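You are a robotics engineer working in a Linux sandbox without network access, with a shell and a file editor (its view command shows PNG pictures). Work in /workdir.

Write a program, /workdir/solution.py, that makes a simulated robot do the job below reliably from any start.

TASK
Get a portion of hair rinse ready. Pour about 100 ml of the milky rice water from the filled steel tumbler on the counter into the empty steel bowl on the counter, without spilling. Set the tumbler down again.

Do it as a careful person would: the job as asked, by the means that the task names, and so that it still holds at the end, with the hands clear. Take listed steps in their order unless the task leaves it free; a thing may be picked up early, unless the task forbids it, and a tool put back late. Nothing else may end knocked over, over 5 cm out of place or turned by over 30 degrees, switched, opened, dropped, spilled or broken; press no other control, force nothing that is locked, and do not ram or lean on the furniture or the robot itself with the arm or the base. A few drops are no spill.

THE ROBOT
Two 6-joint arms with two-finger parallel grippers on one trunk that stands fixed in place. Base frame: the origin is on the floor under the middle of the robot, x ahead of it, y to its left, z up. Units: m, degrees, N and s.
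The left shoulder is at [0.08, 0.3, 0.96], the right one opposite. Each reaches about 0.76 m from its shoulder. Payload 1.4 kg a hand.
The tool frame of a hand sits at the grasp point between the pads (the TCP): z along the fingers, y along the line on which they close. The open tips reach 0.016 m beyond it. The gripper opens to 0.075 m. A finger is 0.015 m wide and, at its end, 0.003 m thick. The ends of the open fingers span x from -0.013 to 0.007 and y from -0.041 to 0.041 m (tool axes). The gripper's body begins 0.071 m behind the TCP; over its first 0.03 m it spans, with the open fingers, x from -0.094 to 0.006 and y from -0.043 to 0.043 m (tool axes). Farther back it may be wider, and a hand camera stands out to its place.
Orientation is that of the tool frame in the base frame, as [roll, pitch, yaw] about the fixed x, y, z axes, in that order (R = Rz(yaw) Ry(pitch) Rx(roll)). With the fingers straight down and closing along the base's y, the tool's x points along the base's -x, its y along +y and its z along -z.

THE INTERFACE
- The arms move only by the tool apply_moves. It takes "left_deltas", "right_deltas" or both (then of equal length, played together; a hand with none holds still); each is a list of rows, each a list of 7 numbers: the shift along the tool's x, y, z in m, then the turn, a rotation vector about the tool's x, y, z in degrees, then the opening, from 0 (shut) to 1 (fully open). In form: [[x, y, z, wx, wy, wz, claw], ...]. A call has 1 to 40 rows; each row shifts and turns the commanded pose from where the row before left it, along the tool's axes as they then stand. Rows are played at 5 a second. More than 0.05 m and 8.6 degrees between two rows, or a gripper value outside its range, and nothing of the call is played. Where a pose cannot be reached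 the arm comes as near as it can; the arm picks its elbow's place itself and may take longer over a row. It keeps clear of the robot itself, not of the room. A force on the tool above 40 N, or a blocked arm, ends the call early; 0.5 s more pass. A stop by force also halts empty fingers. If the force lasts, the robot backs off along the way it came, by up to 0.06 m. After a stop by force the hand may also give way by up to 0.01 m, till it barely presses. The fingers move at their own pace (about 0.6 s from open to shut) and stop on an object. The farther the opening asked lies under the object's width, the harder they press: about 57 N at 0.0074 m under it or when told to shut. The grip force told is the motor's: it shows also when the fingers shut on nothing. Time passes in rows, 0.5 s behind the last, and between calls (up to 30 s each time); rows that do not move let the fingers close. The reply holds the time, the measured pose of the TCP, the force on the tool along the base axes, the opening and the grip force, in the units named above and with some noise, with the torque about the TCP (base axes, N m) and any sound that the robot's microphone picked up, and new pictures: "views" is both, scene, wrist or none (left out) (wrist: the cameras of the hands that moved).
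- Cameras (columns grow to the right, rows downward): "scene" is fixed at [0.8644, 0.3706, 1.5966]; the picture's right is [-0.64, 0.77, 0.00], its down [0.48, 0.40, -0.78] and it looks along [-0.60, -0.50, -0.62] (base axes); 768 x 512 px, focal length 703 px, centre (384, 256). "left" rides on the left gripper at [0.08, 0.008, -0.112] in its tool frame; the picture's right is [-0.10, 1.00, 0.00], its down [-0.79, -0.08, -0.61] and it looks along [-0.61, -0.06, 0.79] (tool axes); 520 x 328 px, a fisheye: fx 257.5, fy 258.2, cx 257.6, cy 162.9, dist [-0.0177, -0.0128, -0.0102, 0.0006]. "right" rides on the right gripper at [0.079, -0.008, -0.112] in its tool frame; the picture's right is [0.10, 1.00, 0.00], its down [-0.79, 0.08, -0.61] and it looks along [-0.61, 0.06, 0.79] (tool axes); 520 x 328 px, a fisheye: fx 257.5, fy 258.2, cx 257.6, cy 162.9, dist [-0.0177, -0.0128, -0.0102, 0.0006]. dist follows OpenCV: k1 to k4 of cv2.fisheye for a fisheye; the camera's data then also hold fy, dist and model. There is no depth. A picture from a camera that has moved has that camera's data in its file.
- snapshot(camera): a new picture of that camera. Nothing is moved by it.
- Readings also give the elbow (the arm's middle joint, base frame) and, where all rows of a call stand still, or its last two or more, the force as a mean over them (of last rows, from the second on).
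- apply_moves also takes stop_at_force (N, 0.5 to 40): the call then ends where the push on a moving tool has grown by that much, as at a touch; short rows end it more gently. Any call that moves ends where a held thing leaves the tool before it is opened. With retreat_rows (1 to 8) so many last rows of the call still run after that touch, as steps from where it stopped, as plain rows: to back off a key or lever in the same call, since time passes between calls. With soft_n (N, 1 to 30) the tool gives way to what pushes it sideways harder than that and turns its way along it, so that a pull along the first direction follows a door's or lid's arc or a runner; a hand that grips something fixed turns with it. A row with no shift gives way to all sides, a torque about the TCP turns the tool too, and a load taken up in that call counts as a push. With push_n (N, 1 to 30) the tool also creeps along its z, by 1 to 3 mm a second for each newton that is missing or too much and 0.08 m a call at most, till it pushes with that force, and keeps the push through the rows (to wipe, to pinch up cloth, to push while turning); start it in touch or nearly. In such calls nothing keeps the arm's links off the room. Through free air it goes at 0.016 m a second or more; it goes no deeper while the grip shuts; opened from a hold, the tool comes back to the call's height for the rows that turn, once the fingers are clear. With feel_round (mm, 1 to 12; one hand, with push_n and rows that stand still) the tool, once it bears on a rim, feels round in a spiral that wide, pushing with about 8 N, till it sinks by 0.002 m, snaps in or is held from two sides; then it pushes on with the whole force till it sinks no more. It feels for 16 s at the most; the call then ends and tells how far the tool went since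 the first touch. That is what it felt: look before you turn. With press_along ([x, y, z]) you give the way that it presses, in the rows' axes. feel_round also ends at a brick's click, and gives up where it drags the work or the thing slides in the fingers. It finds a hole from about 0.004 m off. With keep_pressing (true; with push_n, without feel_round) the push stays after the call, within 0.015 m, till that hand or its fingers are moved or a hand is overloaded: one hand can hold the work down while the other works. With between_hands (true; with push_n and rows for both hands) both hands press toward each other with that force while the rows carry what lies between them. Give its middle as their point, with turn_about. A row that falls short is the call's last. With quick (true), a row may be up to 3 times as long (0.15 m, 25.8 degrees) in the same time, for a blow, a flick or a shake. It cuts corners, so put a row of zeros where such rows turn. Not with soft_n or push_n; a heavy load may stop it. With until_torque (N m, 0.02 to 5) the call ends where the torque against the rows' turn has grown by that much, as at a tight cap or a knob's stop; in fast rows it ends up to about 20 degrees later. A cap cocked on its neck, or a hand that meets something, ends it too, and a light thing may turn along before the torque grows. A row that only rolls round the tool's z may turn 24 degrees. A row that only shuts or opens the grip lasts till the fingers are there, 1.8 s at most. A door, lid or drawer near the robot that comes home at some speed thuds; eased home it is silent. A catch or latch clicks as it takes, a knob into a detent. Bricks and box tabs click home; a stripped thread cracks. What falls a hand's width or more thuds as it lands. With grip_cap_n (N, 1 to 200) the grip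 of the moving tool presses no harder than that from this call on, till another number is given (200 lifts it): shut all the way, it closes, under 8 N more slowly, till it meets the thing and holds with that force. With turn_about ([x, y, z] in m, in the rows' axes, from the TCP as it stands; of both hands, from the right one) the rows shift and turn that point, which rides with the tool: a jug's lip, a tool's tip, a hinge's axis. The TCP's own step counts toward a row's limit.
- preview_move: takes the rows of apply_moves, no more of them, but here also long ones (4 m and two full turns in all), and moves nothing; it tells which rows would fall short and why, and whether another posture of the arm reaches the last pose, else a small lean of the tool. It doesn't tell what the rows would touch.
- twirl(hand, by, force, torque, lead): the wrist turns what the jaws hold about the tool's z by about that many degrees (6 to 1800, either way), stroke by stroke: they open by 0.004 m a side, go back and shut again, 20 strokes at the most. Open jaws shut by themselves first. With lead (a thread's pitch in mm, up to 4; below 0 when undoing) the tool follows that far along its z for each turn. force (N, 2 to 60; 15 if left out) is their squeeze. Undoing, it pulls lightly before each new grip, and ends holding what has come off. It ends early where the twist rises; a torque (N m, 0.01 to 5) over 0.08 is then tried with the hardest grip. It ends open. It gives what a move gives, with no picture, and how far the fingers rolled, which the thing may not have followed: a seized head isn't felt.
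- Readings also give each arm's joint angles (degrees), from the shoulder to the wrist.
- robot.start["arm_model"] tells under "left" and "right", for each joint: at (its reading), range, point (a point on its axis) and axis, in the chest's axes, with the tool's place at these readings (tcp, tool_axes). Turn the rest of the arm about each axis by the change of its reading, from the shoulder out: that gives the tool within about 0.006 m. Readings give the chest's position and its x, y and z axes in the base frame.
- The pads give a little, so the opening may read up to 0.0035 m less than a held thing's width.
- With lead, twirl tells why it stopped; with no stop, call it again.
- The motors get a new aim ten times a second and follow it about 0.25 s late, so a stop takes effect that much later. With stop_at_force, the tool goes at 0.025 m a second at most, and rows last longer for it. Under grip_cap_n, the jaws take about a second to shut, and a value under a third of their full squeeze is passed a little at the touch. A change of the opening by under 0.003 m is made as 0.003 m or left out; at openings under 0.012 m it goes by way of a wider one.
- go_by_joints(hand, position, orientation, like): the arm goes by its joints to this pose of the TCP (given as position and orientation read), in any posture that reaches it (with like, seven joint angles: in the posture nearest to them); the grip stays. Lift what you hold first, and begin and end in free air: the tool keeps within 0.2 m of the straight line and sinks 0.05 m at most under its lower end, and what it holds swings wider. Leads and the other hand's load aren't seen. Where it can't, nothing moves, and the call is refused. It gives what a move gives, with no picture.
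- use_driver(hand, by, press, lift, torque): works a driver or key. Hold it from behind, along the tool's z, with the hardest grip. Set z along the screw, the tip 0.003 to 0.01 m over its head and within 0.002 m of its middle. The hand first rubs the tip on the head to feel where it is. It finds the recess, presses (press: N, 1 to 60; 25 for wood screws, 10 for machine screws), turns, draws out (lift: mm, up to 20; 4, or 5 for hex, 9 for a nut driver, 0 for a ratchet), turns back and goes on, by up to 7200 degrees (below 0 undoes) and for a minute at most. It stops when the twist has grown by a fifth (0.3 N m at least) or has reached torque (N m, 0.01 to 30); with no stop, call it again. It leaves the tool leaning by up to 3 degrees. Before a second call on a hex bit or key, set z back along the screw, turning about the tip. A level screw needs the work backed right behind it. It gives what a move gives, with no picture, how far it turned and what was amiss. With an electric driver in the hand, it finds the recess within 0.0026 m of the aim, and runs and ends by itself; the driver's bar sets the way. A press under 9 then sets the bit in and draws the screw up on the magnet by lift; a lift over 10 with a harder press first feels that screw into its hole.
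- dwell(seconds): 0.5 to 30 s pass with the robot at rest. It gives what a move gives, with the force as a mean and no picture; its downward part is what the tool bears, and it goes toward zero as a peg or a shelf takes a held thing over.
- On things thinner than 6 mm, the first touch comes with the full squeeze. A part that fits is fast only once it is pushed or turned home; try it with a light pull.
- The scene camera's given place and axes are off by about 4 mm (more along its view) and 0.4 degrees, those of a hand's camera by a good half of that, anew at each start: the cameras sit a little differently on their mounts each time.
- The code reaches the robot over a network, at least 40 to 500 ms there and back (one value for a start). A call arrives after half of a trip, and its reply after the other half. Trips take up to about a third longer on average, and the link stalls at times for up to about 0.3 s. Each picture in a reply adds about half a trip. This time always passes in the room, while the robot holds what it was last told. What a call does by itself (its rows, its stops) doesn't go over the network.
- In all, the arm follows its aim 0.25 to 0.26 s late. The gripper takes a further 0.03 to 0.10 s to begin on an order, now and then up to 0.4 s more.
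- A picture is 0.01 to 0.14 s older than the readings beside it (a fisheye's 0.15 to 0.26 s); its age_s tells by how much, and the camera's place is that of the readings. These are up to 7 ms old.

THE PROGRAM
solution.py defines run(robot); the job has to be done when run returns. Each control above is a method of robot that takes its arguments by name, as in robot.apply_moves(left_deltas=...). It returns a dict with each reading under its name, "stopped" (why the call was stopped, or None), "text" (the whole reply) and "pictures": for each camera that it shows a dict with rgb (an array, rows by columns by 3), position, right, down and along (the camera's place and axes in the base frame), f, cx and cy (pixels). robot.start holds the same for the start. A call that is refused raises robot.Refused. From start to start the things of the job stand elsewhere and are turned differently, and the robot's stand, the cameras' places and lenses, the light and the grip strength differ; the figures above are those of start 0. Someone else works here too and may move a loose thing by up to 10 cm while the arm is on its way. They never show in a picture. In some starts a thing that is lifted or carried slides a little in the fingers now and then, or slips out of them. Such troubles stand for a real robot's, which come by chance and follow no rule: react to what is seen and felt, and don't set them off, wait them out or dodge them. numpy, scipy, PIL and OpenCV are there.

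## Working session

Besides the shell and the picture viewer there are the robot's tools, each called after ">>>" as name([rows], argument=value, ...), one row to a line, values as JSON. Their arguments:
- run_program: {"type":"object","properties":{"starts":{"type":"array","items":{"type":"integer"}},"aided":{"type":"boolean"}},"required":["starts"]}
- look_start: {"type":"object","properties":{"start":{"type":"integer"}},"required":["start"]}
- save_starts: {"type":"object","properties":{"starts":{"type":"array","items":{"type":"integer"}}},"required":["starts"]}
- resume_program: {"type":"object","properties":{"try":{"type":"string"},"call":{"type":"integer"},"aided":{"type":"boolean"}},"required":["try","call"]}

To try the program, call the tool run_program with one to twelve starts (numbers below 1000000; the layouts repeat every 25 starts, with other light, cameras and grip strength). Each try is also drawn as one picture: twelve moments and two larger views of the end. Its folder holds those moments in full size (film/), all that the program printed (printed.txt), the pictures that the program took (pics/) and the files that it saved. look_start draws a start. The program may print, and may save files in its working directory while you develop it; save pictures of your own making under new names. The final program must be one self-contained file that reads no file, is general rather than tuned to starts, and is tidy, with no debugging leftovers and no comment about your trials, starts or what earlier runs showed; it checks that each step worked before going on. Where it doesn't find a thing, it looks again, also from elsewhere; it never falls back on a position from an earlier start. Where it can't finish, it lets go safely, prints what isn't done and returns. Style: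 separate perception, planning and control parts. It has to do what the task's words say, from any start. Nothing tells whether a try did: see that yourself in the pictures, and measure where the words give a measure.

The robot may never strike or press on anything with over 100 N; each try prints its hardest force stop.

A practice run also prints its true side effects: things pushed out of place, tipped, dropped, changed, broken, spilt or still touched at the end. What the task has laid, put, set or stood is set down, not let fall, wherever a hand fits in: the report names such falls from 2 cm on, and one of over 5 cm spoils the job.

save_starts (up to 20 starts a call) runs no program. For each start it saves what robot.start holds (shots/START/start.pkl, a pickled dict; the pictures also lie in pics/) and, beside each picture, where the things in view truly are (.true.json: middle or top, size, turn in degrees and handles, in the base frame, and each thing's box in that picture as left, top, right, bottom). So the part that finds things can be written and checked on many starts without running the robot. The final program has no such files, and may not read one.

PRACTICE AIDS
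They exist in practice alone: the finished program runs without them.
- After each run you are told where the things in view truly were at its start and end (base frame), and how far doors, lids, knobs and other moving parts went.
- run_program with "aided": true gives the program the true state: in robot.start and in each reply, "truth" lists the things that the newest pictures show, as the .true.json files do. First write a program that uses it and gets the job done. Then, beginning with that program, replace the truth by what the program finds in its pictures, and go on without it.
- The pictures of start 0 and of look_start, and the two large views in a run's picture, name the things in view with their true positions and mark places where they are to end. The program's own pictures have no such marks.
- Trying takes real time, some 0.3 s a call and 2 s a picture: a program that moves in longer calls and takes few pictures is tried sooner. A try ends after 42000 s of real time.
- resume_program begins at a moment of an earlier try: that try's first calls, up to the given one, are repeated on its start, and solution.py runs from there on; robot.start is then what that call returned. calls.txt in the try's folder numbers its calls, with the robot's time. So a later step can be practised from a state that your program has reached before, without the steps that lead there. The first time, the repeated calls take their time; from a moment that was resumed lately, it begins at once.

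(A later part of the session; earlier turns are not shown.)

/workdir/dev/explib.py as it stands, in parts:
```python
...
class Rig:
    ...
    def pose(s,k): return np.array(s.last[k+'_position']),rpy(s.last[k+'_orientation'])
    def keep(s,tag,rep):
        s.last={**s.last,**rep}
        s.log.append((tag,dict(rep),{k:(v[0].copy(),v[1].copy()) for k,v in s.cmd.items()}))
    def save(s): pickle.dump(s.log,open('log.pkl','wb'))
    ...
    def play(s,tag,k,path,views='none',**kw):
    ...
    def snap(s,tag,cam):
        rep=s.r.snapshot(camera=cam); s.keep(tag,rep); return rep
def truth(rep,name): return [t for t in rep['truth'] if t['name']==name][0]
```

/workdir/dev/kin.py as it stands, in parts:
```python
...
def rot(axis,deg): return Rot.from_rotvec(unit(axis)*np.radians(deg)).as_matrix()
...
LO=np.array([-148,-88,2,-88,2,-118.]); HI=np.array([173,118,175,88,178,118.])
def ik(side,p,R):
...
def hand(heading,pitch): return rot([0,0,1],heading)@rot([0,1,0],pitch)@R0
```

>>> run_program(starts=[0,4], aided=true)

```text
start 0: the program ran to its end; ended at 26 s after 14 calls; force stops 0; side effects: none; picture: runs/003_start0/film.png
truly, at the start (base frame, m): steel tumbler middle [0.466, -0.148, 0.928], turned 159.0 degrees; steel bowl middle [0.431, 0.015, 0.906], turned 110.0 degrees; top drawer unit drawer middle [0.602, -0.225, 0.755], slid to 0.0 (shut 0.0, open 0.475); second drawer unit drawer middle [0.602, -0.225, 0.605], slid to 0.0 (shut 0.0, open 0.475); right pot cupboard door middle [0.404, 0.251, 0.475], turned to 0.0 degrees (shut 0.0, open 94.0); kitchen scale tare button middle [0.656, 0.557, 0.899], slid to -0.0 (shut 0.0, open 0.002)
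truly, at the end (base frame, m): steel tumbler middle [0.466, -0.148, 0.928], turned 159.0 degrees; steel bowl middle [0.431, 0.015, 0.906], turned 110.0 degrees; top drawer unit drawer middle [0.602, -0.225, 0.755], slid to 0.0 (shut 0.0, open 0.475)
truly, parts that move: top drawer unit drawer slides from 0 (shut) to 475 (open) mm: 0 at the start, 0 to 0 on the way, 0 at the end; second drawer unit drawer slides from 0 (shut) to 475 (open) mm: 0 at the start, 0 to 0 on the way, 0 at the end; right pot cupboard door turns from 0 (shut) to 94 (open) degrees: 0 at the start, 0 to 0 on the way, 0 at the end; kitchen scale tare button slides from 0 (shut) to 2 (open) mm: -0 at the start, -0 to -0 on the way, -0 at the end
 -2.1] w 0.0751 0.1 q [-0.2, 1.8, 0.0, 90.9, 87.5, 90.5, -0.1] None
time_s: 4.4
left_position: [0.2908, 0.3022, 1.0326]
left_orientation: [179.5, -0.1, -179.9]
left_force: [0.7, 0.7, -2.1]
left_moment: [0.02, -0.03, -0.01]
left_width: 0.0751
left_grip_force: 0.1
left_joint angles: [-0.2, 1.8, 0.0, 90.9, 87.5, 90.5, -0.1]
left_elbow: [0.0881, 0.3, 1.2242]
left hand out of reach, approached as far as the arm can: row 8 (row 8: joint 4 at its end (1 is at the shoulder); short by 0.023 m and 0.0 degrees)
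right_position: [0.2918, -0.3024, 1.0322]
right_orientation: [-179.7, -0.4, 179.9]
right_force: [-0.7, -0.1, -2.0]
right_moment: [0.0, -0.01, -0.04]
right_width: 0.0751
right_grip_force: 0.1
right_joint angles: [-0.4, 2.2, 0.0, 90.5, 87.7, 90.3, -0.2]
right_elbow: [0.0901, -0.3, 1.2241]
left joints allow a turn about the tool's z of: [90.0, -90.0]
chest position: [-0.0, -0.0, 0.9601]
chest axes: [[1.0, 0.0, 0.0], [0.0, 1.0, 0.0], [0.0, 0.0, 1.0]]
every row is in reach
lookB left t 6.6 err [-32.4583 114.4645 -34.8   ] [-0.62 -1.15 18.13] F [1.1, -0.4, 0.0] w 0.0751 0.0 q [23.4, 16.0, 0.0, 75.7, 87.1, 90.1, 4.0] None
lookB2 left t 8.5 err [-27.7396 130.5161 -32.8   ] [-0.49 -1.11 18.23] F [-7.6, 2.9, -3.3] w 0.0751 0.0 q [23.1, 29.0, 0.0, 63.9, 85.9, 90.1, 3.8] None
back left t 11.3 err [-39.  -20.8 -64.5] [ 0.22 -0.69  3.9 ] F [5.2, -0.1, 4.2] w 0.0751 0.1 q [-7.4, -4.9, 0.0, 96.5, 87.7, 90.1, -3.5] None
look90 right t 13.5 err [-57.9696 -58.4876 -29.7   ] [ 0.12 -1.11 -7.93] F [-5.4, -1.7, -2.2] w 0.0751 0.1 q [14.6, 25.4, 0.0, 66.2, 87.2, 90.2, 2.0] None
look60 right t 16.2 err [-55.5044 -56.2815 -31.8   ] [-0.08 -0.02 -7.98] F [2.8, 0.3, 2.4] w 0.0751 0.1 q [15.2, -4.4, 0.0, 104.7, 49.7, 91.4, 2.3] None
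look40 right t 18.2 err [-56.7741 -52.9691 -30.4   ] [-0.03 -0.11 -7.9 ] F [3.1, -0.2, 2.7] w 0.0751 0.1 q [16.3, -25.6, 0.0, 124.9, 30.6, 92.9, 2.3] None
look25 right t 20.0 err [-58.2089 -51.5629 -29.7   ] [ 0.14 -0.48 -7.93] F [-0.4, -1.7, 0.7] w 0.0751 0.1 q [17.3, -39.7, 0.0, 137.3, 17.0, 94.4, 2.0] None
pre1 right t 22.0 err [-58.2785 -49.4506 -30.2   ] [ 0.07 -0.4  -7.92] F [2.0, 0.5, 2.2] w 0.0751 0.1 q [17.6, -45.1, 0.0, 157.1, 2.6, 94.6, 2.1] None
pre2 right t 23.7 err [-55.7437 -50.3568 -28.7   ] [ 0.26 -0.86 -7.92] F [-1.5, 0.7, 2.0] w 0.0751 0.0 q [17.3, -36.3, 0.0, 164.2, -13.7, 94.3, 1.9] None
out right t 26.3 err [-57.9785 -49.2506 -35.7   ] [-0.05 -0.12 -7.71] F [0.9, -1.5, -3.1] w 0.0751 0.1 q [17.6, -44.7, 0.0, 139.9, 19.7, 94.5, 2.0] None

start 4: the program ran to its end; ended at 25 s after 14 calls; force stops 0; side effects: none; picture: runs/003_start4/film.png
truly, at the start (base frame, m): steel tumbler middle [0.523, -0.151, 0.928], turned -18.0 degrees; steel bowl middle [0.527, 0.176, 0.906], turned 170.0 degrees; top drawer unit drawer middle [0.652, -0.225, 0.755], slid to 0.0 (shut 0.0, open 0.475); second drawer unit drawer middle [0.652, -0.225, 0.605], slid to 0.0 (shut 0.0, open 0.475); kitchen scale tare button middle [0.706, 0.557, 0.899], slid to -0.0 (shut 0.0, open 0.002); right pot cupboard door middle [0.454, 0.251, 0.475], turned to 0.0 degrees (shut 0.0, open 94.0); strainer middle [0.803, -0.422, 0.9], turned -170.0 degrees
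truly, at the end (base frame, m): steel tumbler middle [0.523, -0.151, 0.928], turned -18.0 degrees; steel bowl middle [0.527, 0.176, 0.906], turned 170.0 degrees; top drawer unit drawer middle [0.652, -0.225, 0.755], slid to 0.0 (shut 0.0, open 0.475)
truly, parts that move: top drawer unit drawer slides from 0 (shut) to 475 (open) mm: 0 at the start, 0 to 0 on the way, 0 at the end; second drawer unit drawer slides from 0 (shut) to 475 (open) mm: 0 at the start, 0 to 0 on the way, 0 at the end; kitchen scale tare button slides from 0 (shut) to 2 (open) mm: -0 at the start, -0 to -0 on the way, -0 at the end; right pot cupboard door turns from 0 (shut) to 94 (open) degrees: 0 at the start, 0 to 0 on the way, 0 at the end
-0.3, 23.1, 0.0, 69.8, 87.7, 90.4, -0.3] None
time_s: 4.1
left_position: [0.385, 0.3032, 1.0108]
left_orientation: [179.6, -0.5, -179.9]
left_force: [-1.1, 1.2, -2.7]
left_moment: [-0.03, -0.06, 0.0]
left_width: 0.075
left_grip_force: 0.0
left_joint angles: [-0.3, 23.1, 0.0, 69.8, 87.7, 90.4, -0.3]
left_elbow: [0.183, 0.3009, 1.203]
left hand out of reach, approached as far as the arm can: row 7 (row 7: joint 4 at its end (1 is at the shoulder); short by 0.025 m and 0.0 degrees)
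right_position: [0.3829, -0.2978, 1.0102]
right_orientation: [-179.9, -0.7, -179.4]
right_force: [-0.3, 0.2, -1.6]
right_moment: [-0.03, 0.0, 0.0]
right_width: 0.075
right_grip_force: 0.1
right_joint angles: [0.4, 22.8, 0.0, 70.4, 87.6, 90.1, -0.2]
right_elbow: [0.182, -0.299, 1.203]
left joints allow a turn about the tool's z of: [120.0, -120.0]
chest position: [-0.0, -0.0, 0.96]
chest axes: [[1.0, 0.0, 0.0], [0.0, 1.0, 0.0], [0.0, 0.0, 1.0]]
every row is in reach
lookB left t 5.6 err [-42.6793  69.9694 -53.8   ] [ 0.14 -0.94  9.97] F [-8.3, 1.0, -4.6] w 0.075 0.0 q [5.6, 27.6, 0.0, 63.9, 87.6, 90.3, 0.7] None
lookB2 left t 7.0 err [-70.4698  82.9674 -39.1   ] [ 0.06 -1.43 10.07] F [-5.9, 0.8, -3.3] w 0.075 0.0 q [5.5, 34.9, 0.0, 56.1, 87.6, 90.3, 0.7] None
back left t 9.8 err [-41.   16.2 -61.7] [ 0.59 -1.47  6.61] F [2.0, -0.6, 2.0] w 0.075 0.0 q [-16.2, -4.2, 0.0, 95.1, 87.6, 90.2, -9.6] None
look90 right t 11.0 err [-100.9616 -116.5732  -31.4   ] [  0.11  -0.59 -14.44] F [-8.1, -1.3, -5.1] w 0.075 0.0 q [4.3, 26.7, 0.0, 64.8, 87.9, 90.0, 0.8] None
look60 right t 13.8 err [-100.2424 -114.5097  -35.4   ] [  0.19  -0.07 -14.24] F [0.9, -0.5, 1.3] w 0.075 0.0 q [4.4, -4.1, 0.0, 105.3, 48.8, 90.2, 0.8] None
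look40 right t 15.9 err [-101.6039 -109.7829  -34.    ] [  0.1   -0.19 -14.26] F [2.7, 0.6, 2.1] w 0.075 0.1 q [4.7, -25.5, 0.0, 125.7, 29.5, 90.8, 0.7] None
look25 right t 17.9 err [-101.1847 -107.9195  -34.1   ] [  0.18  -0.27 -14.37] F [1.8, -1.7, 3.0] w 0.075 0.0 q [4.8, -38.9, 0.0, 137.9, 15.6, 91.2, 0.7] None
pre1 right t 20.0 err [-100.6463 -102.5926  -32.8   ] [ -0.07  -0.32 -14.41] F [2.1, -0.1, 1.6] w 0.075 0.0 q [5.3, -43.3, 0.0, 157.2, 0.8, 91.7, 0.7] None
pre2 right t 21.8 err [ -99.8655 -104.9561  -31.6   ] [  0.03  -0.81 -14.51] F [-0.3, 1.3, 2.8] w 0.075 0.1 q [5.2, -34.9, 0.0, 164.3, -15.3, 91.7, 0.6] None
out right t 24.5 err [-102.1463 -100.8926  -39.    ] [ -0.29  -0.47 -14.26] F [-0.5, -0.5, -2.2] w 0.075 0.0 q [6.0, -44.4, 0.0, 140.8, 18.1, 92.3, 0.7] None
```

```bash
cd /workdir; ls runs/003_start0 runs/003_start0/pics; cat runs/003_start0/calls.txt; head -3 runs/003_start0/printed.txt
cat > dev/sheet.py <<'E'
import sys,glob
from PIL import Image, ImageDraw
def sheet(files,out,cols=3,size=None):
    ims=[Image.open(f).convert('RGB') for f in files]
    size=size or (624,416)
    W=Image.new('RGB',(size[0]*cols,size[1]*((len(ims)+cols-1)//cols)))
    for i,(f,im) in enumerate(zip(files,ims)):
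        s=min(size[0]/im.width,size[1]/im.height); im=im.resize((int(im.width*s),int(im.height*s)),Image.LANCZOS)
        ImageDraw.Draw(im).text((4,4),f.split('/')[-1],fill=(255,255,0))
        W.paste(im,(size[0]*(i%cols),size[1]*(i//cols)))
    W.save(out)
if __name__=='__main__': sheet(sys.argv[2:],sys.argv[1])
E
python3 dev/sheet.py dev/v.png runs/003_start0/pics/0*[1-9]_*.png runs/003_start0/pics/010*.png
```

```text
runs/003_start0:
calls.txt
film
film.png
log.pkl
pics
printed.txt
solution.py

runs/003_start0/pics:
000_left.json
000_left.png
000_right.json
000_right.png
000_scene.json
000_scene.png
004_left.json
004_left.png
004_scene.json
004_scene.png
005_left.json
005_left.png
007_right.json
007_right.png
007_scene.json
007_scene.png
008_right.json
008_right.png
009_right.json
009_right.png
010_right.json
010_right.png
012_right.json
012_right.png
012_scene.json
012_scene.png
013_right.json
013_right.png
013_scene.json
013_scene.png
014_left.json
014_left.png
1 2.2 s apply_moves
2 4.4 s apply_moves
3 4.4 s preview_move
4 6.6 s apply_moves
5 8.5 s apply_moves
6 11.3 s apply_moves
7 13.5 s apply_moves
8 16.2 s apply_moves
9 18.2 s apply_moves
10 20.0 s apply_moves
11 22.0 s apply_moves
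12 23.7 s apply_moves
13 23.9 s snapshot
14 26.3 s apply_moves
<class 'list'>
up right t 2.2 err [  5.4  -0.2 -47.8] [ 0.   0.7 -0. ] F [-0.3, 0.3, -2.6] w 0.0751 0.0 q [-0.4, 2.2, 0.0, 90.5, 87.7, 90.3, -0.2] None
up left t 4.4 err [  2.9  -0.3 -47.4] [-0.   0.7 -0. ] F [0.7, 0.7, -2.1] w 0.0751 0.1 q [-0.2, 1.8, 0.0, 90.9, 87.5, 90.5, -0.1] None
```

View /workdir/dev/v.png

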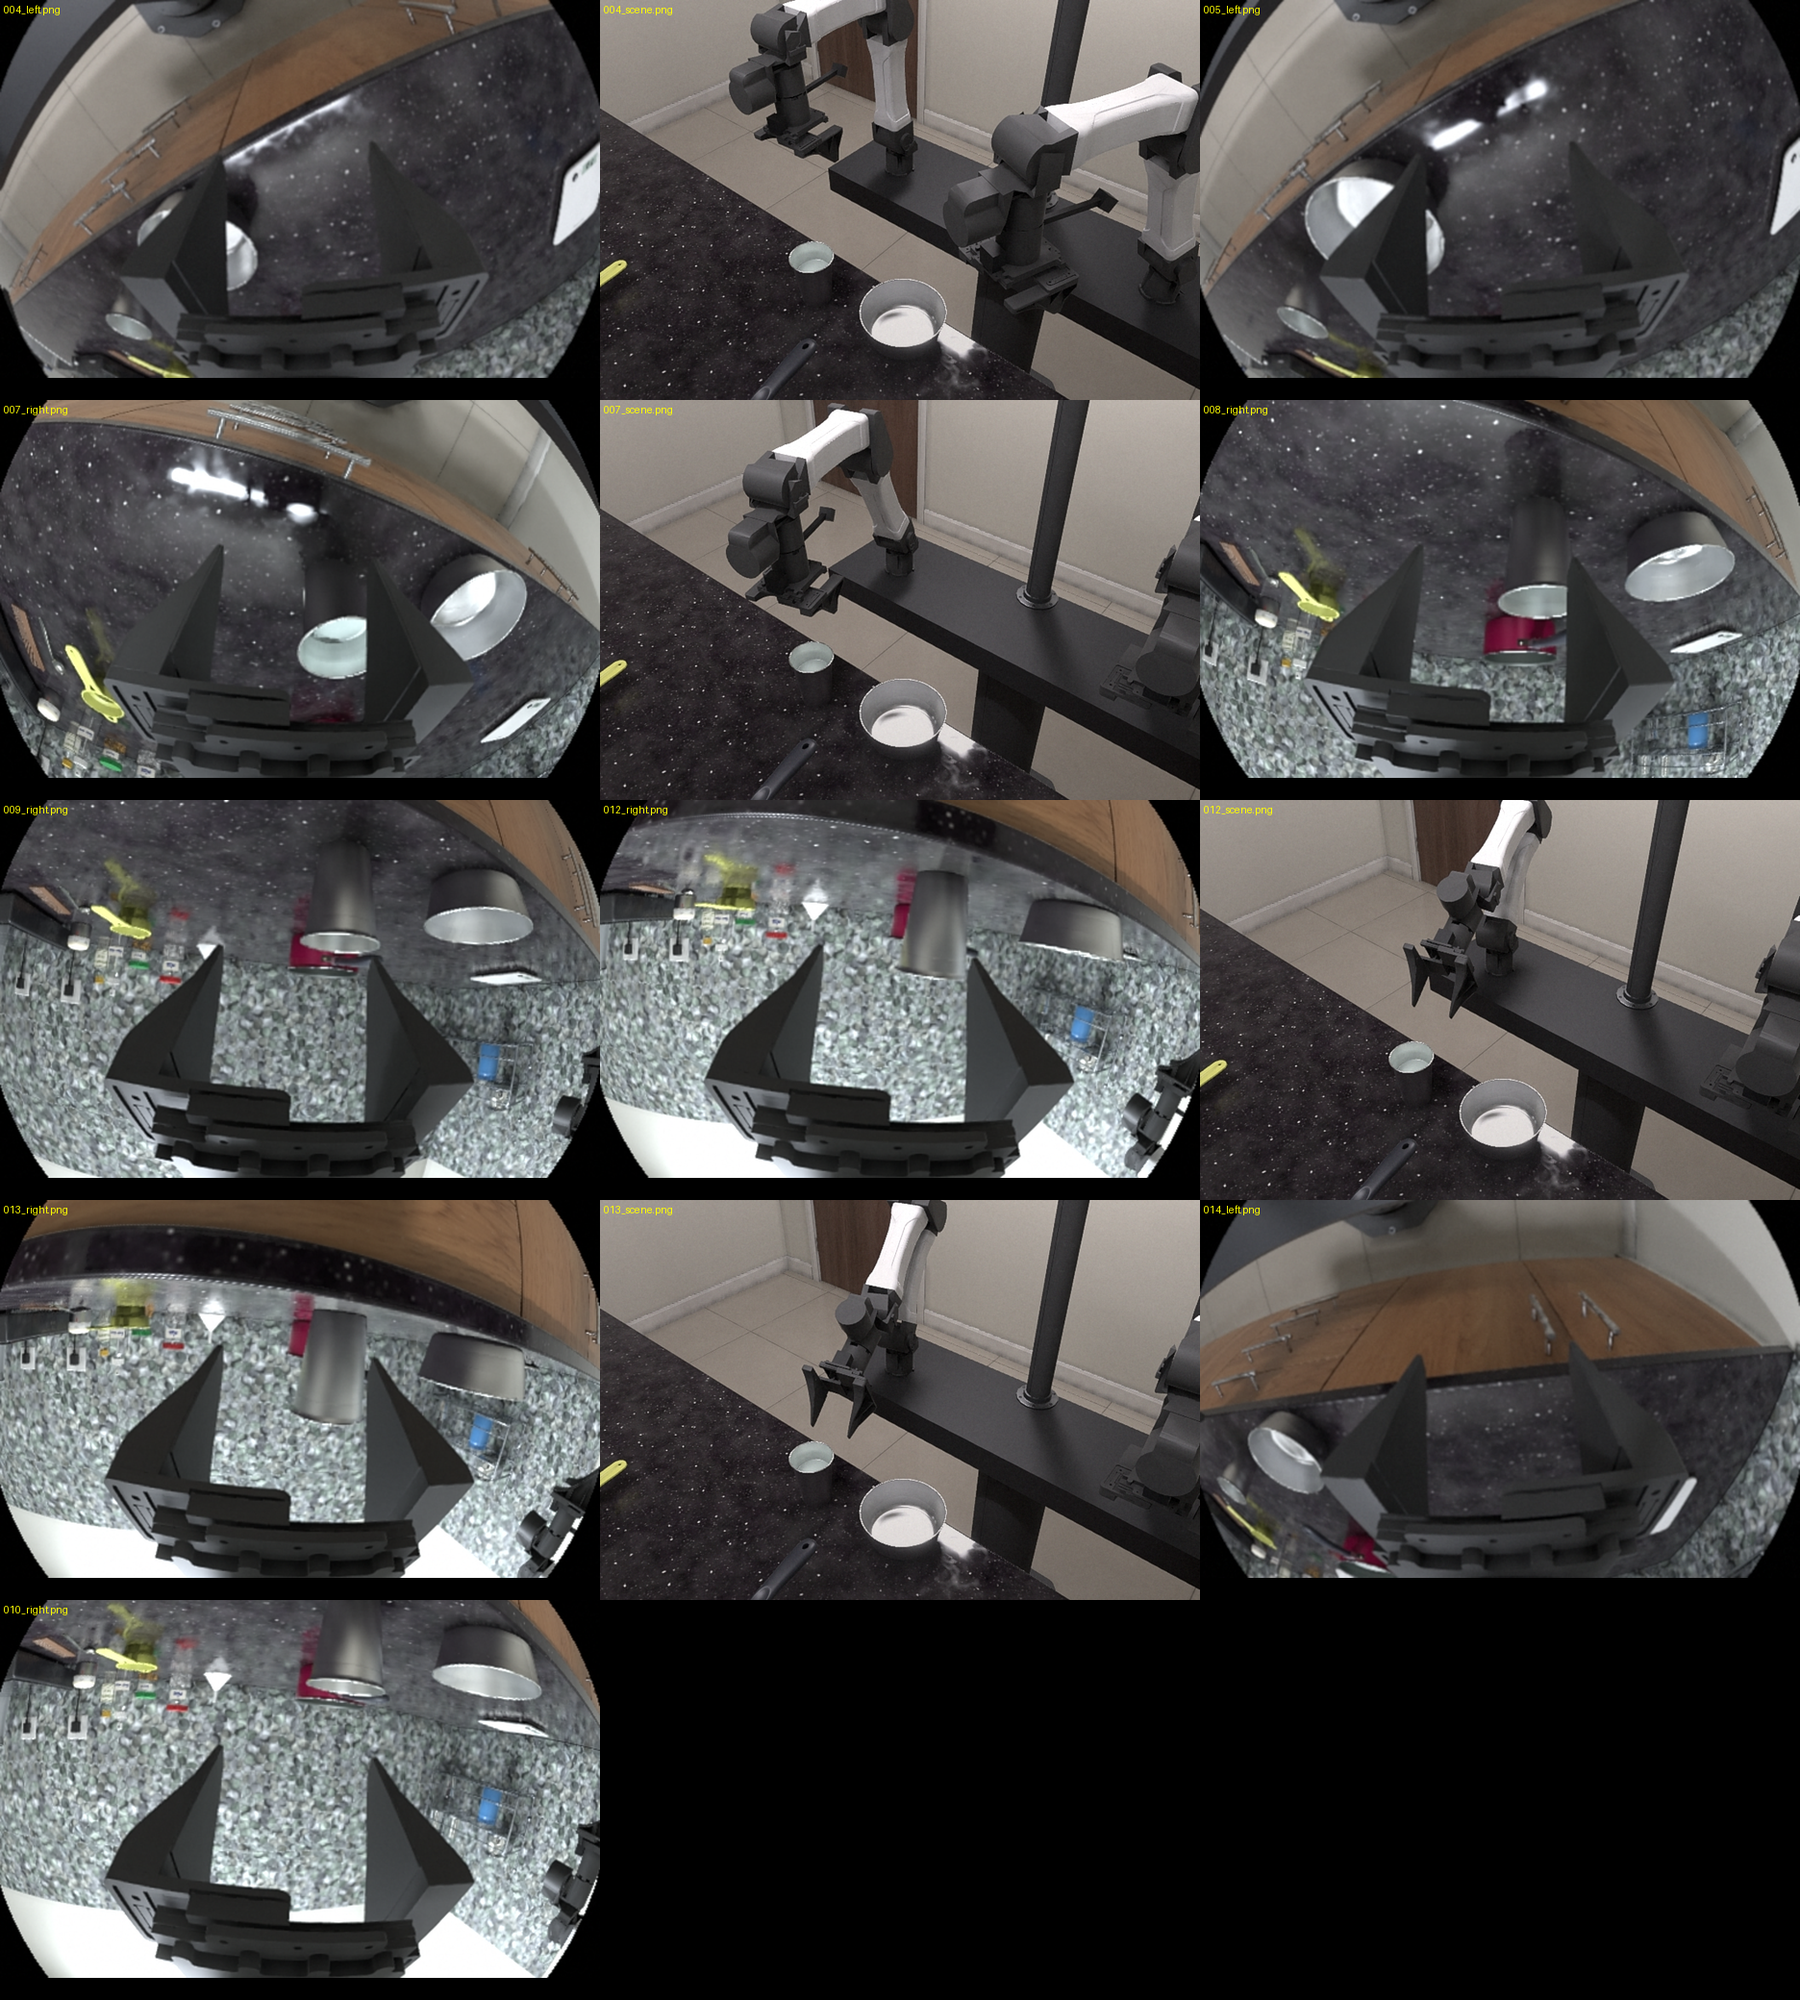

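```bash
cd /workdir; cat > dev/per.py <<'E'
import cv2
import numpy as np
from scipy import ndimage
from scipy.optimize import least_squares
from scipy.spatial.transform import Rotation as Rot
class View:
    def __init__(s,pic):
        s.rgb=np.asarray(pic['rgb']); s.pos=np.array(pic['position'],float)
        A=np.column_stack([pic['right'],pic['down'],pic['along']]); u,_,v=np.linalg.svd(A); s.axes=u@v
        s.f=np.array([pic['f'],pic.get('fy',pic['f'])]); s.c=np.array([pic['cx'],pic['cy']])-.5
        s.dist=pic.get('dist')
        s.grey=cv2.cvtColor(s.rgb,cv2.COLOR_RGB2GRAY).astype(np.float32)
        s.log=np.log(s.grey+20)
    def project(s,P):
        q=(np.asarray(P)-s.pos)@s.axes
        if s.dist is None: return q[...,:2]/np.maximum(q[...,2:],1e-3)*s.f+s.c
        r=np.maximum(np.hypot(q[...,0],q[...,1]),1e-9); t=np.arctan2(r,q[...,2]); t=np.minimum(t,1.3); t2=t*t; k=s.dist
        td=t*(1+t2*(k[0]+t2*(k[1]+t2*(k[2]+t2*k[3]))))
        return q[...,:2]*(td/r)[...,None]*s.f+s.c
    def rays(s,uv):
        m=(np.asarray(uv,float)-s.c)/s.f
        if s.dist is None: q=np.concatenate([m,np.ones_like(m[...,:1])],-1)
        else:
            td=np.maximum(np.hypot(m[...,0],m[...,1]),1e-9); t=td.copy(); k=s.dist
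            for _ in range(8): t2=t*t; t=td/(1+t2*(k[0]+t2*(k[1]+t2*(k[2]+t2*k[3]))))
            q=np.concatenate([m*(np.sin(t)/td)[...,None],np.cos(t)[...,None]],-1)
        q=q@s.axes.T; return q/np.linalg.norm(q,axis=-1,keepdims=True)
    def sample(s,img,uv,order=1):
        return ndimage.map_coordinates(img,[uv[...,1],uv[...,0]],order=order,mode='nearest')
def ring(c,r,n=72,normal=(0,0,1)):
    nz=np.asarray(normal,float); nz=nz/np.linalg.norm(nz); a=np.cross([0,1,0],nz) if abs(nz[1])<.9 else np.cross(nz,[1,0,0]); a/=np.linalg.norm(a); b=np.cross(nz,a)
    t=np.linspace(0,2*np.pi,n,endpoint=False)[:,None]
    return np.asarray(c)+r*(np.cos(t)*a+np.sin(t)*b)
def ring_map(v,z,r,box,step=.0015):
    xs=np.arange(box[0]-r,box[1]+r,step); ys=np.arange(box[2]-r,box[3]+r,step)
    X,Y=np.meshgrid(xs,ys,indexing='ij'); uv=v.project(np.stack([X,Y,np.full_like(X,z)],-1)).astype(np.float32)
    w=cv2.remap(v.log,uv[...,0],uv[...,1],cv2.INTER_LINEAR,borderMode=cv2.BORDER_REPLICATE)
    w=cv2.GaussianBlur(w,(0,0),.8)
    gx,gy=np.gradient(w); m=np.hypot(gx,gy)+.03; gx/=m; gy/=m
    k=int(r/step)+4; I,J=np.mgrid[-k:k+1,-k:k+1]; d=np.hypot(I,J)+1e-9
    K=np.exp(-.5*((d-r/step-.6)/.7)**2); K/=K.sum()
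    S=-(cv2.filter2D(gx,-1,(K*I/d).astype(np.float32))+cv2.filter2D(gy,-1,(K*J/d).astype(np.float32)))
    return S,xs,ys
def peaks(S,xs,ys,n=4):
    m=(S==ndimage.maximum_filter(S,15)); i,j=np.nonzero(m); o=np.argsort(-S[i,j])[:n]
    return [(float(S[i[a],j[a]]),xs[i[a]],ys[j[a]]) for a in o]
E
cat > dev/t_scene.py <<'E'
import sys; sys.path.insert(0,'dev')
from per import *
import pickle,json,time
for s in range(40):
    d=pickle.load(open(f'shots/{s}/start.pkl','rb')); v=View(d['pictures']['scene'])
    t={x['name']:x for x in json.load(open(f'shots/{s}/pics/000_scene.true.json'))['things']}
    o=f'{s:2d}'
    for name,z,r in(('steel tumbler',.975,.0345),('steel bowl',.933,.066)):
        pk=peaks(*ring_map(v,z,r,(.25,.85,-.55,.5)),3); c=t[name]['centre']
        o+=' || '+' '.join(f'{a:.2f}({(x-c[0])*1000:4.0f},{(y-c[1])*1000:4.0f})' for a,x,y in pk)
    print(o)
E
time python3 dev/t_scene.py
```

```text
 0 || 0.79(   0,   4) 0.51(  20, 202) 0.49(   8, 210) || 0.50(  -2,   2) 0.28(  26, 267) 0.26( 265,-475)
 1 || 0.56(  86, 180) 0.40(   5,   1) 0.34( -30,  -0) || 0.60(   8,   1) 0.34(  33, -29) 0.32( -63,-201)
 2 || 0.88(  -5,   3) 0.57(   2, 263) 0.45(-302, -43) || 0.60(  -5,   0) 0.32(-294, 164) 0.32(-123, 275)
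 3 || 0.86(  11,   1) 0.58(  27, 204) 0.43( 345, 622) || 0.73(  12,   1) 0.52( 419,-176) 0.34( 411,-212)
 4 || 0.90(   3,  10) 0.62( 267,-257) 0.53( -34, 280) || 0.71(   1,  13) 0.35( 314,-203) 0.31( 365,-173)
 5 || 0.90( -11,   1) 0.54( 151, 127) 0.43( -90,-161) || 0.68( -11,   1) 0.28(  87, 491) 0.26(-219, -53)
 6 || 0.77(   1, -23) 0.47( -51, 234) 0.36( -38,-443) || 0.52(   0, -21) 0.29(-171,-599) 0.28( 308,-585)
 7 || 0.82(  -2,   1) 0.58( 302,-279) 0.39(   1, 375) || 0.57(  -3,  -1) 0.24( 191, 314) 0.24( -25,  51)
 8 || 0.90(  -8,   5) 0.54( -25,  87) 0.51( -25,-384) || 0.83(  -9,   4) 0.32(-165,-208) 0.26(-162,-184)
 9 || 0.85(   2,   1) 0.50( -16, 416) 0.48(-142, 464) || 0.59(   1,  -1) 0.52( 338,-220) 0.31( -86, 110)
10 || 0.77( -13, -11) 0.45(  48, 367) 0.39(-183,-131) || 0.47(  -8,  -4) 0.30(-289, 120) 0.27(-100,-124)
11 || 0.80(  -3,   2) 0.56( -55, 578) 0.48(-120,-328) || 0.44(   1,   2) 0.34(-234,  50) 0.31( 306,-189)
12 || 0.87(  -7,   4) 0.60( 311,-126) 0.48(  49, 331) || 0.74(  -5,   1) 0.29(-269,  69) 0.28(-167, 262)
13 || 0.66(  72, 226) 0.48(  -4,   9) 0.40( -19,  94) || 0.76(  -2,   6) 0.28(-122,-896) 0.26( -70,-131)
14 || 0.76(  -5, -11) 0.61( 309,-275) 0.39( -30, 322) || 0.66(  -2,  -8) 0.29(-307,   1) 0.28(-344, -94)
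15 || 0.87(  -3,   8) 0.49( -36, 317) 0.40( 282,-137) || 0.79(  -5,   7) 0.37(-132,-379) 0.26( 201, 310)
16 || 0.89(   5,   7) 0.60( 209,-406) 0.52( -79, 127) || 0.66(   5,   7) 0.29( 423,-185) 0.28( -73,-290)
17 || 0.89(  -9,  -4) 0.60(  80,-256) 0.43(  86, 626) || 0.85( -11,  -8) 0.39( -45,-321) 0.29( -27,-333)
18 || 0.68(  10,  10) 0.56( 177,-107) 0.49(  64, 772) || 0.45(   8,  11) 0.45(  14,  24) 0.35( 319, 570)
19 || 0.91(   0,  -2) 0.60( 105,-257) 0.50(-156, 163) || 0.83(   0,  -3) 0.33(-100,-129) 0.32( -72,-137)
20 || 0.88(   4,  -3) 0.44(  28, 153) 0.40(-100, 558) || 0.52(   5,  -6) 0.36( 341,-151) 0.30( -81, 395)
21 || 0.87(   3,   9) 0.41( 330, 418) 0.40( 359,  52) || 0.55(   5,  11) 0.27( 442, -61) 0.25( 251, 254)
22 || 0.87(   3,   1) 0.44(-140,-358) 0.43( 196, 427) || 0.77(   4,   1) 0.34( 313,-217) 0.30(-145,-235)
23 || 0.84(   2,   4) 0.46( -59, 622) 0.46( -40, 294) || 0.60(  -0,  13) 0.41(-224,-446) 0.31( 394,-216)
24 || 0.89(  -1,  -2) 0.61( 202, -89) 0.52( -19, 331) || 0.71(  -1,  -2) 0.50( 313,-251) 0.30( 275,-269)
25 || 0.90(  -6,   1) 0.50( -81, 117) 0.42( 135, 597) || 0.86(  -5,  -1) 0.52( 350, -36) 0.36( 322, -55)
26 || 0.62(   6,   1) 0.45(  77, 175) 0.34(  48, 172) || 0.63(   6,   1) 0.27( -57,-159) 0.26(-115,-185)
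27 || 0.86(   1,  -3) 0.51( -29, 254) 0.44( 167, 512) || 0.61(   1,  -1) 0.26( 235, 267) 0.26( 234, 309)
28 || 0.90(  -6,   4) 0.49(  39, 235) 0.47(   9,-258) || 0.53(  -1,   4) 0.26(-114,-340) 0.26(  -3,-259)
29 || 0.88(   3,  -2) 0.45(-201,-231) 0.45(  62, 364) || 0.71(   4,  -0) 0.30( 356,-186) 0.29(-208,-501)
30 || 0.84(  -0,  -3) 0.65( 300,-162) 0.49( 138, 252) || 0.61(   1,  -5) 0.43( 264,-224) 0.30( 267,-542)
31 || 0.84(  -3,   6) 0.53(  28, 148) 0.43(-270,-144) || 0.63(  -3,   6) 0.27( 287, 384) 0.27(-387,-213)
32 || 0.62(  -5,  15) 0.56(  74, 418) 0.42(-166, 528) || 0.69(  -4,  12) 0.29(-276,-643) 0.27(-273,-501)
33 || 0.70(   1,   5) 0.42(  22,-462) 0.41( 266,-420) || 0.41(   3,   4) 0.30( 240,-598) 0.29( 227,-596)
34 || 0.83(  -5,  -4) 0.48( -32, 410) 0.36( 257, 151) || 0.57(  -7,  -4) 0.44( 329,-223) 0.27( 317,-255)
35 || 0.84(  -1,  -0) 0.54( 270, 292) 0.49( 284, 292) || 0.78(  -2,  -1) 0.38( 250, -28) 0.35(-221, 237)
36 || 0.74(  -3,   1) 0.40(  48, 412) 0.36(-343,-244) || 0.68(  -0,   2) 0.28(-119, -72) 0.27(-248,  35)
37 || 0.85(  -1,   6) 0.60( 308,-120) 0.43(  47, 336) || 0.56(   2,   4) 0.30(-203,-590) 0.30(-110,-761)
38 || 0.78(  -7,   4) 0.44(  69, 111) 0.42(  53, 105) || 0.51(  -7,   3) 0.28( 278, 264) 0.26( 253, 123)
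39 || 0.80(   3,  -8) 0.67( 273,-245) 0.52( 177, 307) || 0.51(   7,  -7) 0.29(  16,-655) 0.27( -34, 185)
real	0m5.947s
user	0m4.855s
sys	0m0.755s
```

```bash
cd /workdir; cat >> dev/explib.py <<'E'
def ok(k,p,R):
    q,sl=ik(k,p,R); m=np.minimum(q-LO,HI-q).min()
    if m<2 or sl<0.002: print('UNREACHABLE',k,p,q,sl)
def joints(g,tag,k,p,R):
    ok(k,p,R); q,_=ik(k,p,R)
    rep=g.r.go_by_joints(hand=k,position=[float(v) for v in p],orientation=[float(v) for v in Rot.from_matrix(R).as_euler('xyz',degrees=True)],like=[float(v) for v in np.insert(q,2,0)])
    g.cmd[k]=(np.array(p,float),R); g.keep(tag,rep); pm,Rm=g.pose(k)
    print(tag,k,'t',rep['time_s'],'err',(pm-p)*1000,Rot.from_matrix(Rm@R.T).as_rotvec(degrees=True).round(2),'q',rep[k+'_joint angles'],q.round(1))
CAM=np.array([.08,0,-.112])
def cam_at(c,R): return np.array(c)-R@CAM,R
def hd(a): return rot([0,0,1],a)[:,0]
E
cat > dev/exp2.py <<'E'
def run(robot):
    g=Rig(robot)
    T=np.array(truth(robot.start,'steel tumbler')['centre']); B=np.array(truth(robot.start,'steel bowl')['centre'])
    def go(tag,k,p,R,views='none',**kw): ok(k,np.array(p,float),R); return g.go(tag,k,p,R,views,**kw)
    try:
        for k in('right','left'):
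            p,R=g.cmd[k]; g.go('up',k,[p[0]-.01,p[1],.99],R)
            joints(g,'ready',k,np.array([.36,p[1],1.1]),hand(0,60))
        h=np.degrees(np.arctan2(T[1]+.3,T[0]-.06)); d=hd(h)
        hb=np.degrees(np.arctan2(B[1]-.3,B[0]-.06)); db=hd(hb)
        go('lookB','left',*cam_at(np.r_[B[:2],1.09]-.13*db,hand(hb,72)),'both')
        obs=cam_at(np.r_[B[:2],1.15]-.23*db,hand(hb,62))
        go('obs','left',*obs,'wrist')
        go('lookT','right',*cam_at(np.r_[T[:2],1.11]-.10*d,hand(h,78)),'both')
        go('look60','right',*cam_at(np.r_[T[:2],1.06]-.16*d,hand(h,60)),'wrist')
        go('look40','right',*cam_at(np.r_[T[:2],1.04]-.2*d,hand(h,40)),'wrist')
        Rg=hand(h,28)
        go('pre1','right',np.r_[T[:2],1.0]-.075*d,Rg,'wrist')
        go('pre2','right',np.r_[T[:2],.945]-.065*d,Rg,'both')
        e=g.pose('right')[0]-g.cmd['right'][0]
        G=np.r_[T[:2],.938]+.004*d
        go('in','right',G-e,Rg,'both',step=.015)
        g.grip['right']=0.
        g.play('close','right',[g.cmd['right']]*6,'both')
        G0=g.cmd['right'][0].copy()
        go('lift','right',G0+[0,0,.085],Rg,'both',step=.015)
        hp=np.degrees(np.arctan2(B[1]+.3,B[0]-.06))+5; dv=hd(hp+90); ax=np.cross([0,0,1],dv)
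        def pp(th):
            Q=rot(ax,th); lip=np.r_[B[:2],.985]+.005*dv
            return lip-Q@(dv*.0345+[0,0,.037])+[0,0,max(0,.095*np.cos(np.radians(th))-.03)],Q@hand(hp,28)
        go('over','right',*pp(0),'both',step=.02)
        g.snap('overL','left')
        last=0
        for th in (35,48,54,60,65,70):
            n=max(4,int((th-last)/(3 if th<40 else 1.2))); path=[pp(a) for a in np.linspace(last,th,n+1)[1:]]; last=th
            ok('right',*path[-1])
            g.play(f'tilt{th}','right',path+[path[-1]]*(0 if th==60 else 10),'both')
            g.snap(f'tilt{th}L','left')
        g.play('back','right',[pp(a) for a in np.linspace(70,0,20)[1:]],'both')
        g.snap('backL','left')
        go('home','right',G0+[0,0,.085],Rg,step=.02)
        go('down','right',G0,Rg,'both',step=.012)
        g.grip['right']=1.
        g.play('open','right',[g.cmd['right']]*6,'both')
        go('out','right',G0-.07*d+[0,0,.01],Rg,step=.015)
        go('out2','right',G0-.07*d+[0,0,.12],Rg)
        go('lookT2','right',*cam_at(np.r_[T[:2],1.11]-.07*d,hand(h,80)),'both')
        go('lookB2','left',*cam_at(np.r_[B[:2],1.09]-.13*db,hand(hb,72)),'both')
    finally: g.save()
E
cat dev/kin.py dev/explib.py dev/exp2.py > solution.py
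```

```text
(no output)
```

>>> run_program(starts=[4], aided=true)

```text
start 4: the program ran to its end; ended at 88 s after 37 calls; force stops 0; side effects: none; picture: runs/004_start4/film.png
truly, at the start (base frame, m): steel tumbler middle [0.523, -0.151, 0.928], turned -18.0 degrees; steel bowl middle [0.527, 0.176, 0.906], turned 170.0 degrees; top drawer unit drawer middle [0.652, -0.225, 0.755], slid to 0.0 (shut 0.0, open 0.475); second drawer unit drawer middle [0.652, -0.225, 0.605], slid to 0.0 (shut 0.0, open 0.475); kitchen scale tare button middle [0.706, 0.557, 0.899], slid to -0.0 (shut 0.0, open 0.002); right pot cupboard door middle [0.454, 0.251, 0.475], turned to 0.0 degrees (shut 0.0, open 94.0); strainer middle [0.803, -0.422, 0.9], turned -170.0 degrees
truly, at the end (base frame, m): steel tumbler middle [0.539, -0.156, 0.928], turned -47.0 degrees; steel bowl middle [0.527, 0.176, 0.906], turned 170.0 degrees; top drawer unit drawer middle [0.652, -0.225, 0.755], slid to 0.0 (shut 0.0, open 0.475); saucepan middle [0.803, -0.021, 0.922], turned -175.0 degrees; strainer middle [0.803, -0.422, 0.9], turned -170.0 degrees; kitchen scale tare button middle [0.706, 0.557, 0.899], slid to -0.0 (shut 0.0, open 0.002)
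truly, parts that move: top drawer unit drawer slides from 0 (shut) to 475 (open) mm: 0 at the start, 0 to 0 on the way, 0 at the end; second drawer unit drawer slides from 0 (shut) to 475 (open) mm: 0 at the start, 0 to 0 on the way, 0 at the end; kitchen scale tare button slides from 0 (shut) to 2 (open) mm: -0 at the start, -0 to -0 on the way, -0 at the end; right pot cupboard door turns from 0 (shut) to 94 (open) degrees: 0 at the start, 0 to 0 on the way, 0 at the end
, 0.2, -5.5] w 0.0625 53.5 q [18.5, 5.5, 0.0, 114.8, -2.2, 94.3, 1.5] None
over right t 37.1 err [-21.7782 -45.4543   6.2   ] [-1.24 -2.13 -4.75] F [-4.9, -5.2, -3.9] w 0.0625 53.9 q [40.8, 36.8, 0.0, 67.4, 13.2, 86.8, -4.4] None
tilt35 right t 42.3 err [-23.3473 -41.9333   6.6008] [-1.39 -1.31 -3.79] F [2.2, 1.5, 0.3] w 0.0625 53.7 q [46.8, 36.7, 0.0, 71.6, 4.9, 106.5, -33.5] None
tilt48 right t 47.3 err [-21.3954 -43.2354  12.6519] [-0.76 -2.04 -3.95] F [-0.1, -0.7, -0.6] w 0.0623 53.7 q [48.6, 36.7, 0.0, 76.8, -5.1, 112.9, -45.8] None
tilt54 right t 51.3 err [-21.1103 -42.17    15.1974] [-0.62 -2.08 -4.02] F [0.0, -0.2, -0.1] w 0.0623 53.0 q [49.6, 37.5, 0.0, 78.5, -9.9, 115.9, -51.7] None
tilt60 right t 53.3 err [-20.4005 -41.3542  17.6221] [-0.42 -2.65 -4.05] F [0.7, 0.3, 2.3] w 0.0623 53.1 q [50.4, 38.5, 0.0, 80.8, -16.3, 118.3, -58.2] None
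tilt65 right t 57.2 err [-19.29   -41.8035  22.0205] [-0.15 -3.05 -4.26] F [0.1, -0.8, 1.1] w 0.0623 52.6 q [51.0, 39.4, 0.0, 82.3, -21.7, 120.3, -63.8] None
tilt70 right t 61.0 err [-17.6967 -41.7855  23.2434] [ 0.28 -3.14 -4.19] F [-0.2, -1.7, 0.2] w 0.062 52.4 q [51.4, 40.8, 0.0, 83.8, -27.3, 121.5, -69.3] None
back right t 65.8 err [-19.6782 -40.3543  13.8   ] [-1.09 -3.47 -4.32] F [-2.4, -1.4, -1.2] w 0.062 52.5 q [41.1, 37.5, 0.0, 65.5, 13.5, 87.0, -5.2] None
home right t 71.4 err [-40.8328 -37.9131  10.7   ] [-0.29 -2.18 -3.72] F [4.3, 1.2, 0.0] w 0.062 52.2 q [18.7, 4.8, 0.0, 113.2, -1.9, 94.5, 1.2] None
down right t 74.6 err [-33.7328 -38.2131  21.8   ] [ 0.19 -3.59 -4.24] F [0.0, 0.6, 1.3] w 0.062 52.5 q [18.4, 12.4, 0.0, 123.9, -21.8, 94.7, 1.3] None
open right t 76.8 err [-32.7328 -37.8131  23.3   ] [ 0.49 -4.13 -4.18] F [1.2, 1.5, 1.8] w 0.075 0.0 q [18.3, 12.4, 0.0, 124.0, -22.5, 94.5, 1.3] None
out right t 79.6 err [-31.2983 -33.2692  15.6   ] [ 0.68 -4.28 -3.91] F [2.9, 0.5, 0.4] w 0.075 0.0 q [19.1, -1.7, 0.0, 139.4, -23.9, 95.0, 1.6] None
out2 right t 81.9 err [-41.3983 -35.9692   9.6   ] [ 0.48 -3.93 -3.99] F [0.5, 0.4, -2.1] w 0.075 0.1 q [19.3, -12.8, 0.0, 123.2, 3.9, 95.2, 1.7] None
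UNREACHABLE right [ 0.5499 -0.1424  1.0136] [17.8389 59.0512 13.7608 97.188  90.      0.    ] -0.06241898389506351
lookT2 right t 84.9 err [-46.4758 -35.949   27.7066] [ 1.97 -9.84 -4.34] F [-4.2, 0.1, -1.5] w 0.075 0.0 q [15.7, 44.8, 0.0, 26.7, 88.6, 91.5, 1.9] None
lookB2 left t 87.3 err [-2.041   0.8456  3.397 ] [-0.15 -0.58  0.07] F [-5.7, 2.0, -3.9] w 0.075 0.1 q [14.9, 40.9, 0.0, 41.1, 79.5, 90.1, 0.0] None
```

```bash
cd /workdir; cat runs/004_start4/printed.txt; ls runs/004_start4/pics/*.png | xargs -n1 basename | tr '\n' ' '
```

```text
up right t 2.2 err [-0.2  0.4 -6. ] [-0.01  0.9  -0.  ] F [0.3, 0.8, -1.7] w 0.075 0.0 q [0.3, 23.0, 0.0, 76.1, 81.6, 90.1, -0.3] None
ready right t 3.4 err [-0.2  0.2  4.3] [-0.08 -0.7   0.35] q [0.4, -6.9, 0.0, 84.5, 71.7, 90.1, 0.0] [ 0.3 -6.5 85.1 71.5 90.1  0.2]
up left t 5.6 err [ 1.2  0.3 -3.8] [0.  0.9 0. ] F [-0.3, -0.2, -1.2] w 0.075 0.0 q [-0.3, 23.3, 0.0, 75.1, 82.3, 90.4, -0.3] None
ready left t 6.8 err [-0.9 -0.1  3.4] [ 0.17 -0.5   0.1 ] q [-0.5, -6.8, 0.0, 84.5, 71.8, 90.0, -0.4] [-0.6 -6.5 85.1 71.5 89.7 -0.5]
lookB left t 10.1 err [-0.641   1.7456  1.897 ] [ 0.01 -0.73  0.53] F [-7.7, 2.2, -3.6] w 0.075 0.1 q [14.8, 40.8, 0.0, 41.6, 78.9, 90.4, 0.4] None
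obs left t 12.5 err [ 2.6071 -0.604  -1.3676] [0.21 0.46 0.22] F [4.0, -0.6, 2.7] w 0.075 0.1 q [14.9, 12.5, 0.0, 67.2, 72.9, 90.2, 0.2] None
UNREACHABLE right [ 0.5245 -0.1505  1.0171] [17.8389 56.8633 13.7608 97.3759 90.     -0.    ] -0.03436852677117941
lookT right t 15.0 err [-39.364  -38.8711  22.5196] [ 0.75 -5.19 -4.61] F [-9.7, -3.0, -5.3] w 0.075 0.1 q [14.9, 39.4, 0.0, 36.3, 87.1, 91.1, 1.4] None
look60 right t 17.2 err [-38.7512 -33.2644  12.9948] [ 0.73 -3.53 -4.3 ] F [4.4, 0.7, 2.2] w 0.075 0.1 q [15.4, 8.0, 0.0, 91.4, 46.9, 91.2, 1.4] None
look40 right t 19.3 err [-41.8384 -30.2678  13.2087] [ 0.94 -3.79 -4.39] F [3.5, 0.7, 2.4] w 0.075 0.1 q [16.2, -14.4, 0.0, 117.3, 23.2, 92.2, 1.5] None
pre1 right t 21.2 err [-41.0059 -29.3244  11.5   ] [ 0.96 -3.89 -4.41] F [2.9, 0.1, 1.5] w 0.075 0.1 q [16.7, -23.3, 0.0, 139.2, -1.9, 93.1, 1.2] None
pre2 right t 22.9 err [-35.2251 -30.2878  17.4   ] [ 1.1  -4.68 -4.59] F [0.2, 0.0, 1.9] w 0.075 0.0 q [16.3, -14.8, 0.0, 146.4, -18.4, 92.9, 1.0] None
in right t 26.5 err [-34.7328 -37.5131  21.3   ] [ 0.77 -4.05 -3.85] F [-3.5, -3.0, -0.2] w 0.075 0.2 q [18.3, 12.3, 0.0, 124.7, -23.1, 94.1, 1.4] None
close right t 28.7 err [-34.5328 -35.8131  21.5   ] [ 0.7  -4.07 -3.73] F [-4.0, -2.3, 0.1] w 0.0625 54.0 q [18.5, 12.4, 0.0, 124.6, -23.1, 94.2, 1.4] None
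lift right t 31.7 err [-44.6328 -39.6131  -6.1   ] [-0.68 -0.2  -3.86] F [0.4, 0.2, -5.5] w 0.0625 53.5 q [18.5, 5.5, 0.0, 114.8, -2.2, 94.3, 1.5] None
over right t 37.1 err [-21.7782 -45.4543   6.2   ] [-1.24 -2.13 -4.75] F [-4.9, -5.2, -3.9] w 0.0625 53.9 q [40.8, 36.8, 0.0, 67.4, 13.2, 86.8, -4.4] None
tilt35 right t 42.3 err [-23.3473 -41.9333   6.6008] [-1.39 -1.31 -3.79] F [2.2, 1.5, 0.3] w 0.0625 53.7 q [46.8, 36.7, 0.0, 71.6, 4.9, 106.5, -33.5] None
tilt48 right t 47.3 err [-21.3954 -43.2354  12.6519] [-0.76 -2.04 -3.95] F [-0.1, -0.7, -0.6] w 0.0623 53.7 q [48.6, 36.7, 0.0, 76.8, -5.1, 112.9, -45.8] None
tilt54 right t 51.3 err [-21.1103 -42.17    15.1974] [-0.62 -2.08 -4.02] F [0.0, -0.2, -0.1] w 0.0623 53.0 q [49.6, 37.5, 0.0, 78.5, -9.9, 115.9, -51.7] None
tilt60 right t 53.3 err [-20.4005 -41.3542  17.6221] [-0.42 -2.65 -4.05] F [0.7, 0.3, 2.3] w 0.0623 53.1 q [50.4, 38.5, 0.0, 80.8, -16.3, 118.3, -58.2] None
tilt65 right t 57.2 err [-19.29   -41.8035  22.0205] [-0.15 -3.05 -4.26] F [0.1, -0.8, 1.1] w 0.0623 52.6 q [51.0, 39.4, 0.0, 82.3, -21.7, 120.3, -63.8] None
tilt70 right t 61.0 err [-17.6967 -41.7855  23.2434] [ 0.28 -3.14 -4.19] F [-0.2, -1.7, 0.2] w 0.062 52.4 q [51.4, 40.8, 0.0, 83.8, -27.3, 121.5, -69.3] None
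back right t 65.8 err [-19.6782 -40.3543  13.8   ] [-1.09 -3.47 -4.32] F [-2.4, -1.4, -1.2] w 0.062 52.5 q [41.1, 37.5, 0.0, 65.5, 13.5, 87.0, -5.2] None
home right t 71.4 err [-40.8328 -37.9131  10.7   ] [-0.29 -2.18 -3.72] F [4.3, 1.2, 0.0] w 0.062 52.2 q [18.7, 4.8, 0.0, 113.2, -1.9, 94.5, 1.2] None
down right t 74.6 err [-33.7328 -38.2131  21.8   ] [ 0.19 -3.59 -4.24] F [0.0, 0.6, 1.3] w 0.062 52.5 q [18.4, 12.4, 0.0, 123.9, -21.8, 94.7, 1.3] None
open right t 76.8 err [-32.7328 -37.8131  23.3   ] [ 0.49 -4.13 -4.18] F [1.2, 1.5, 1.8] w 0.075 0.0 q [18.3, 12.4, 0.0, 124.0, -22.5, 94.5, 1.3] None
out right t 79.6 err [-31.2983 -33.2692  15.6   ] [ 0.68 -4.28 -3.91] F [2.9, 0.5, 0.4] w 0.075 0.0 q [19.1, -1.7, 0.0, 139.4, -23.9, 95.0, 1.6] None
out2 right t 81.9 err [-41.3983 -35.9692   9.6   ] [ 0.48 -3.93 -3.99] F [0.5, 0.4, -2.1] w 0.075 0.1 q [19.3, -12.8, 0.0, 123.2, 3.9, 95.2, 1.7] None
UNREACHABLE right [ 0.5499 -0.1424  1.0136] [17.8389 59.0512 13.7608 97.188  90.      0.    ] -0.06241898389506351
lookT2 right t 84.9 err [-46.4758 -35.949   27.7066] [ 1.97 -9.84 -4.34] F [-4.2, 0.1, -1.5] w 0.075 0.0 q [15.7, 44.8, 0.0, 26.7, 88.6, 91.5, 1.9] None
lookB2 left t 87.3 err [-2.041   0.8456  3.397 ] [-0.15 -0.58  0.07] F [-5.7, 2.0, -3.9] w 0.075 0.1 q [14.9, 40.9, 0.0, 41.1, 79.5, 90.1, 0.0] None
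000_left.png 000_right.png 000_scene.png 006_left.png 006_scene.png 007_left.png 008_right.png 008_scene.png 009_right.png 010_right.png 011_right.png 013_right.png 013_scene.png 014_right.png 014_scene.png 015_right.png 015_scene.png 016_right.png 016_scene.png 017_right.png 017_scene.png 018_left.png 019_right.png 019_scene.png 020_left.png 021_right.png 021_scene.png 022_left.png 023_right.png 023_scene.png 024_left.png 025_right.png 025_scene.png 026_left.png 027_right.png 027_scene.png 028_left.png 029_right.png 029_scene.png 030_left.png 031_right.png 031_scene.png 032_left.png 035_right.png 035_scene.png 036_right.png 036_scene.png 040_right.png 040_scene.png 041_left.png 041_scene.png 
```

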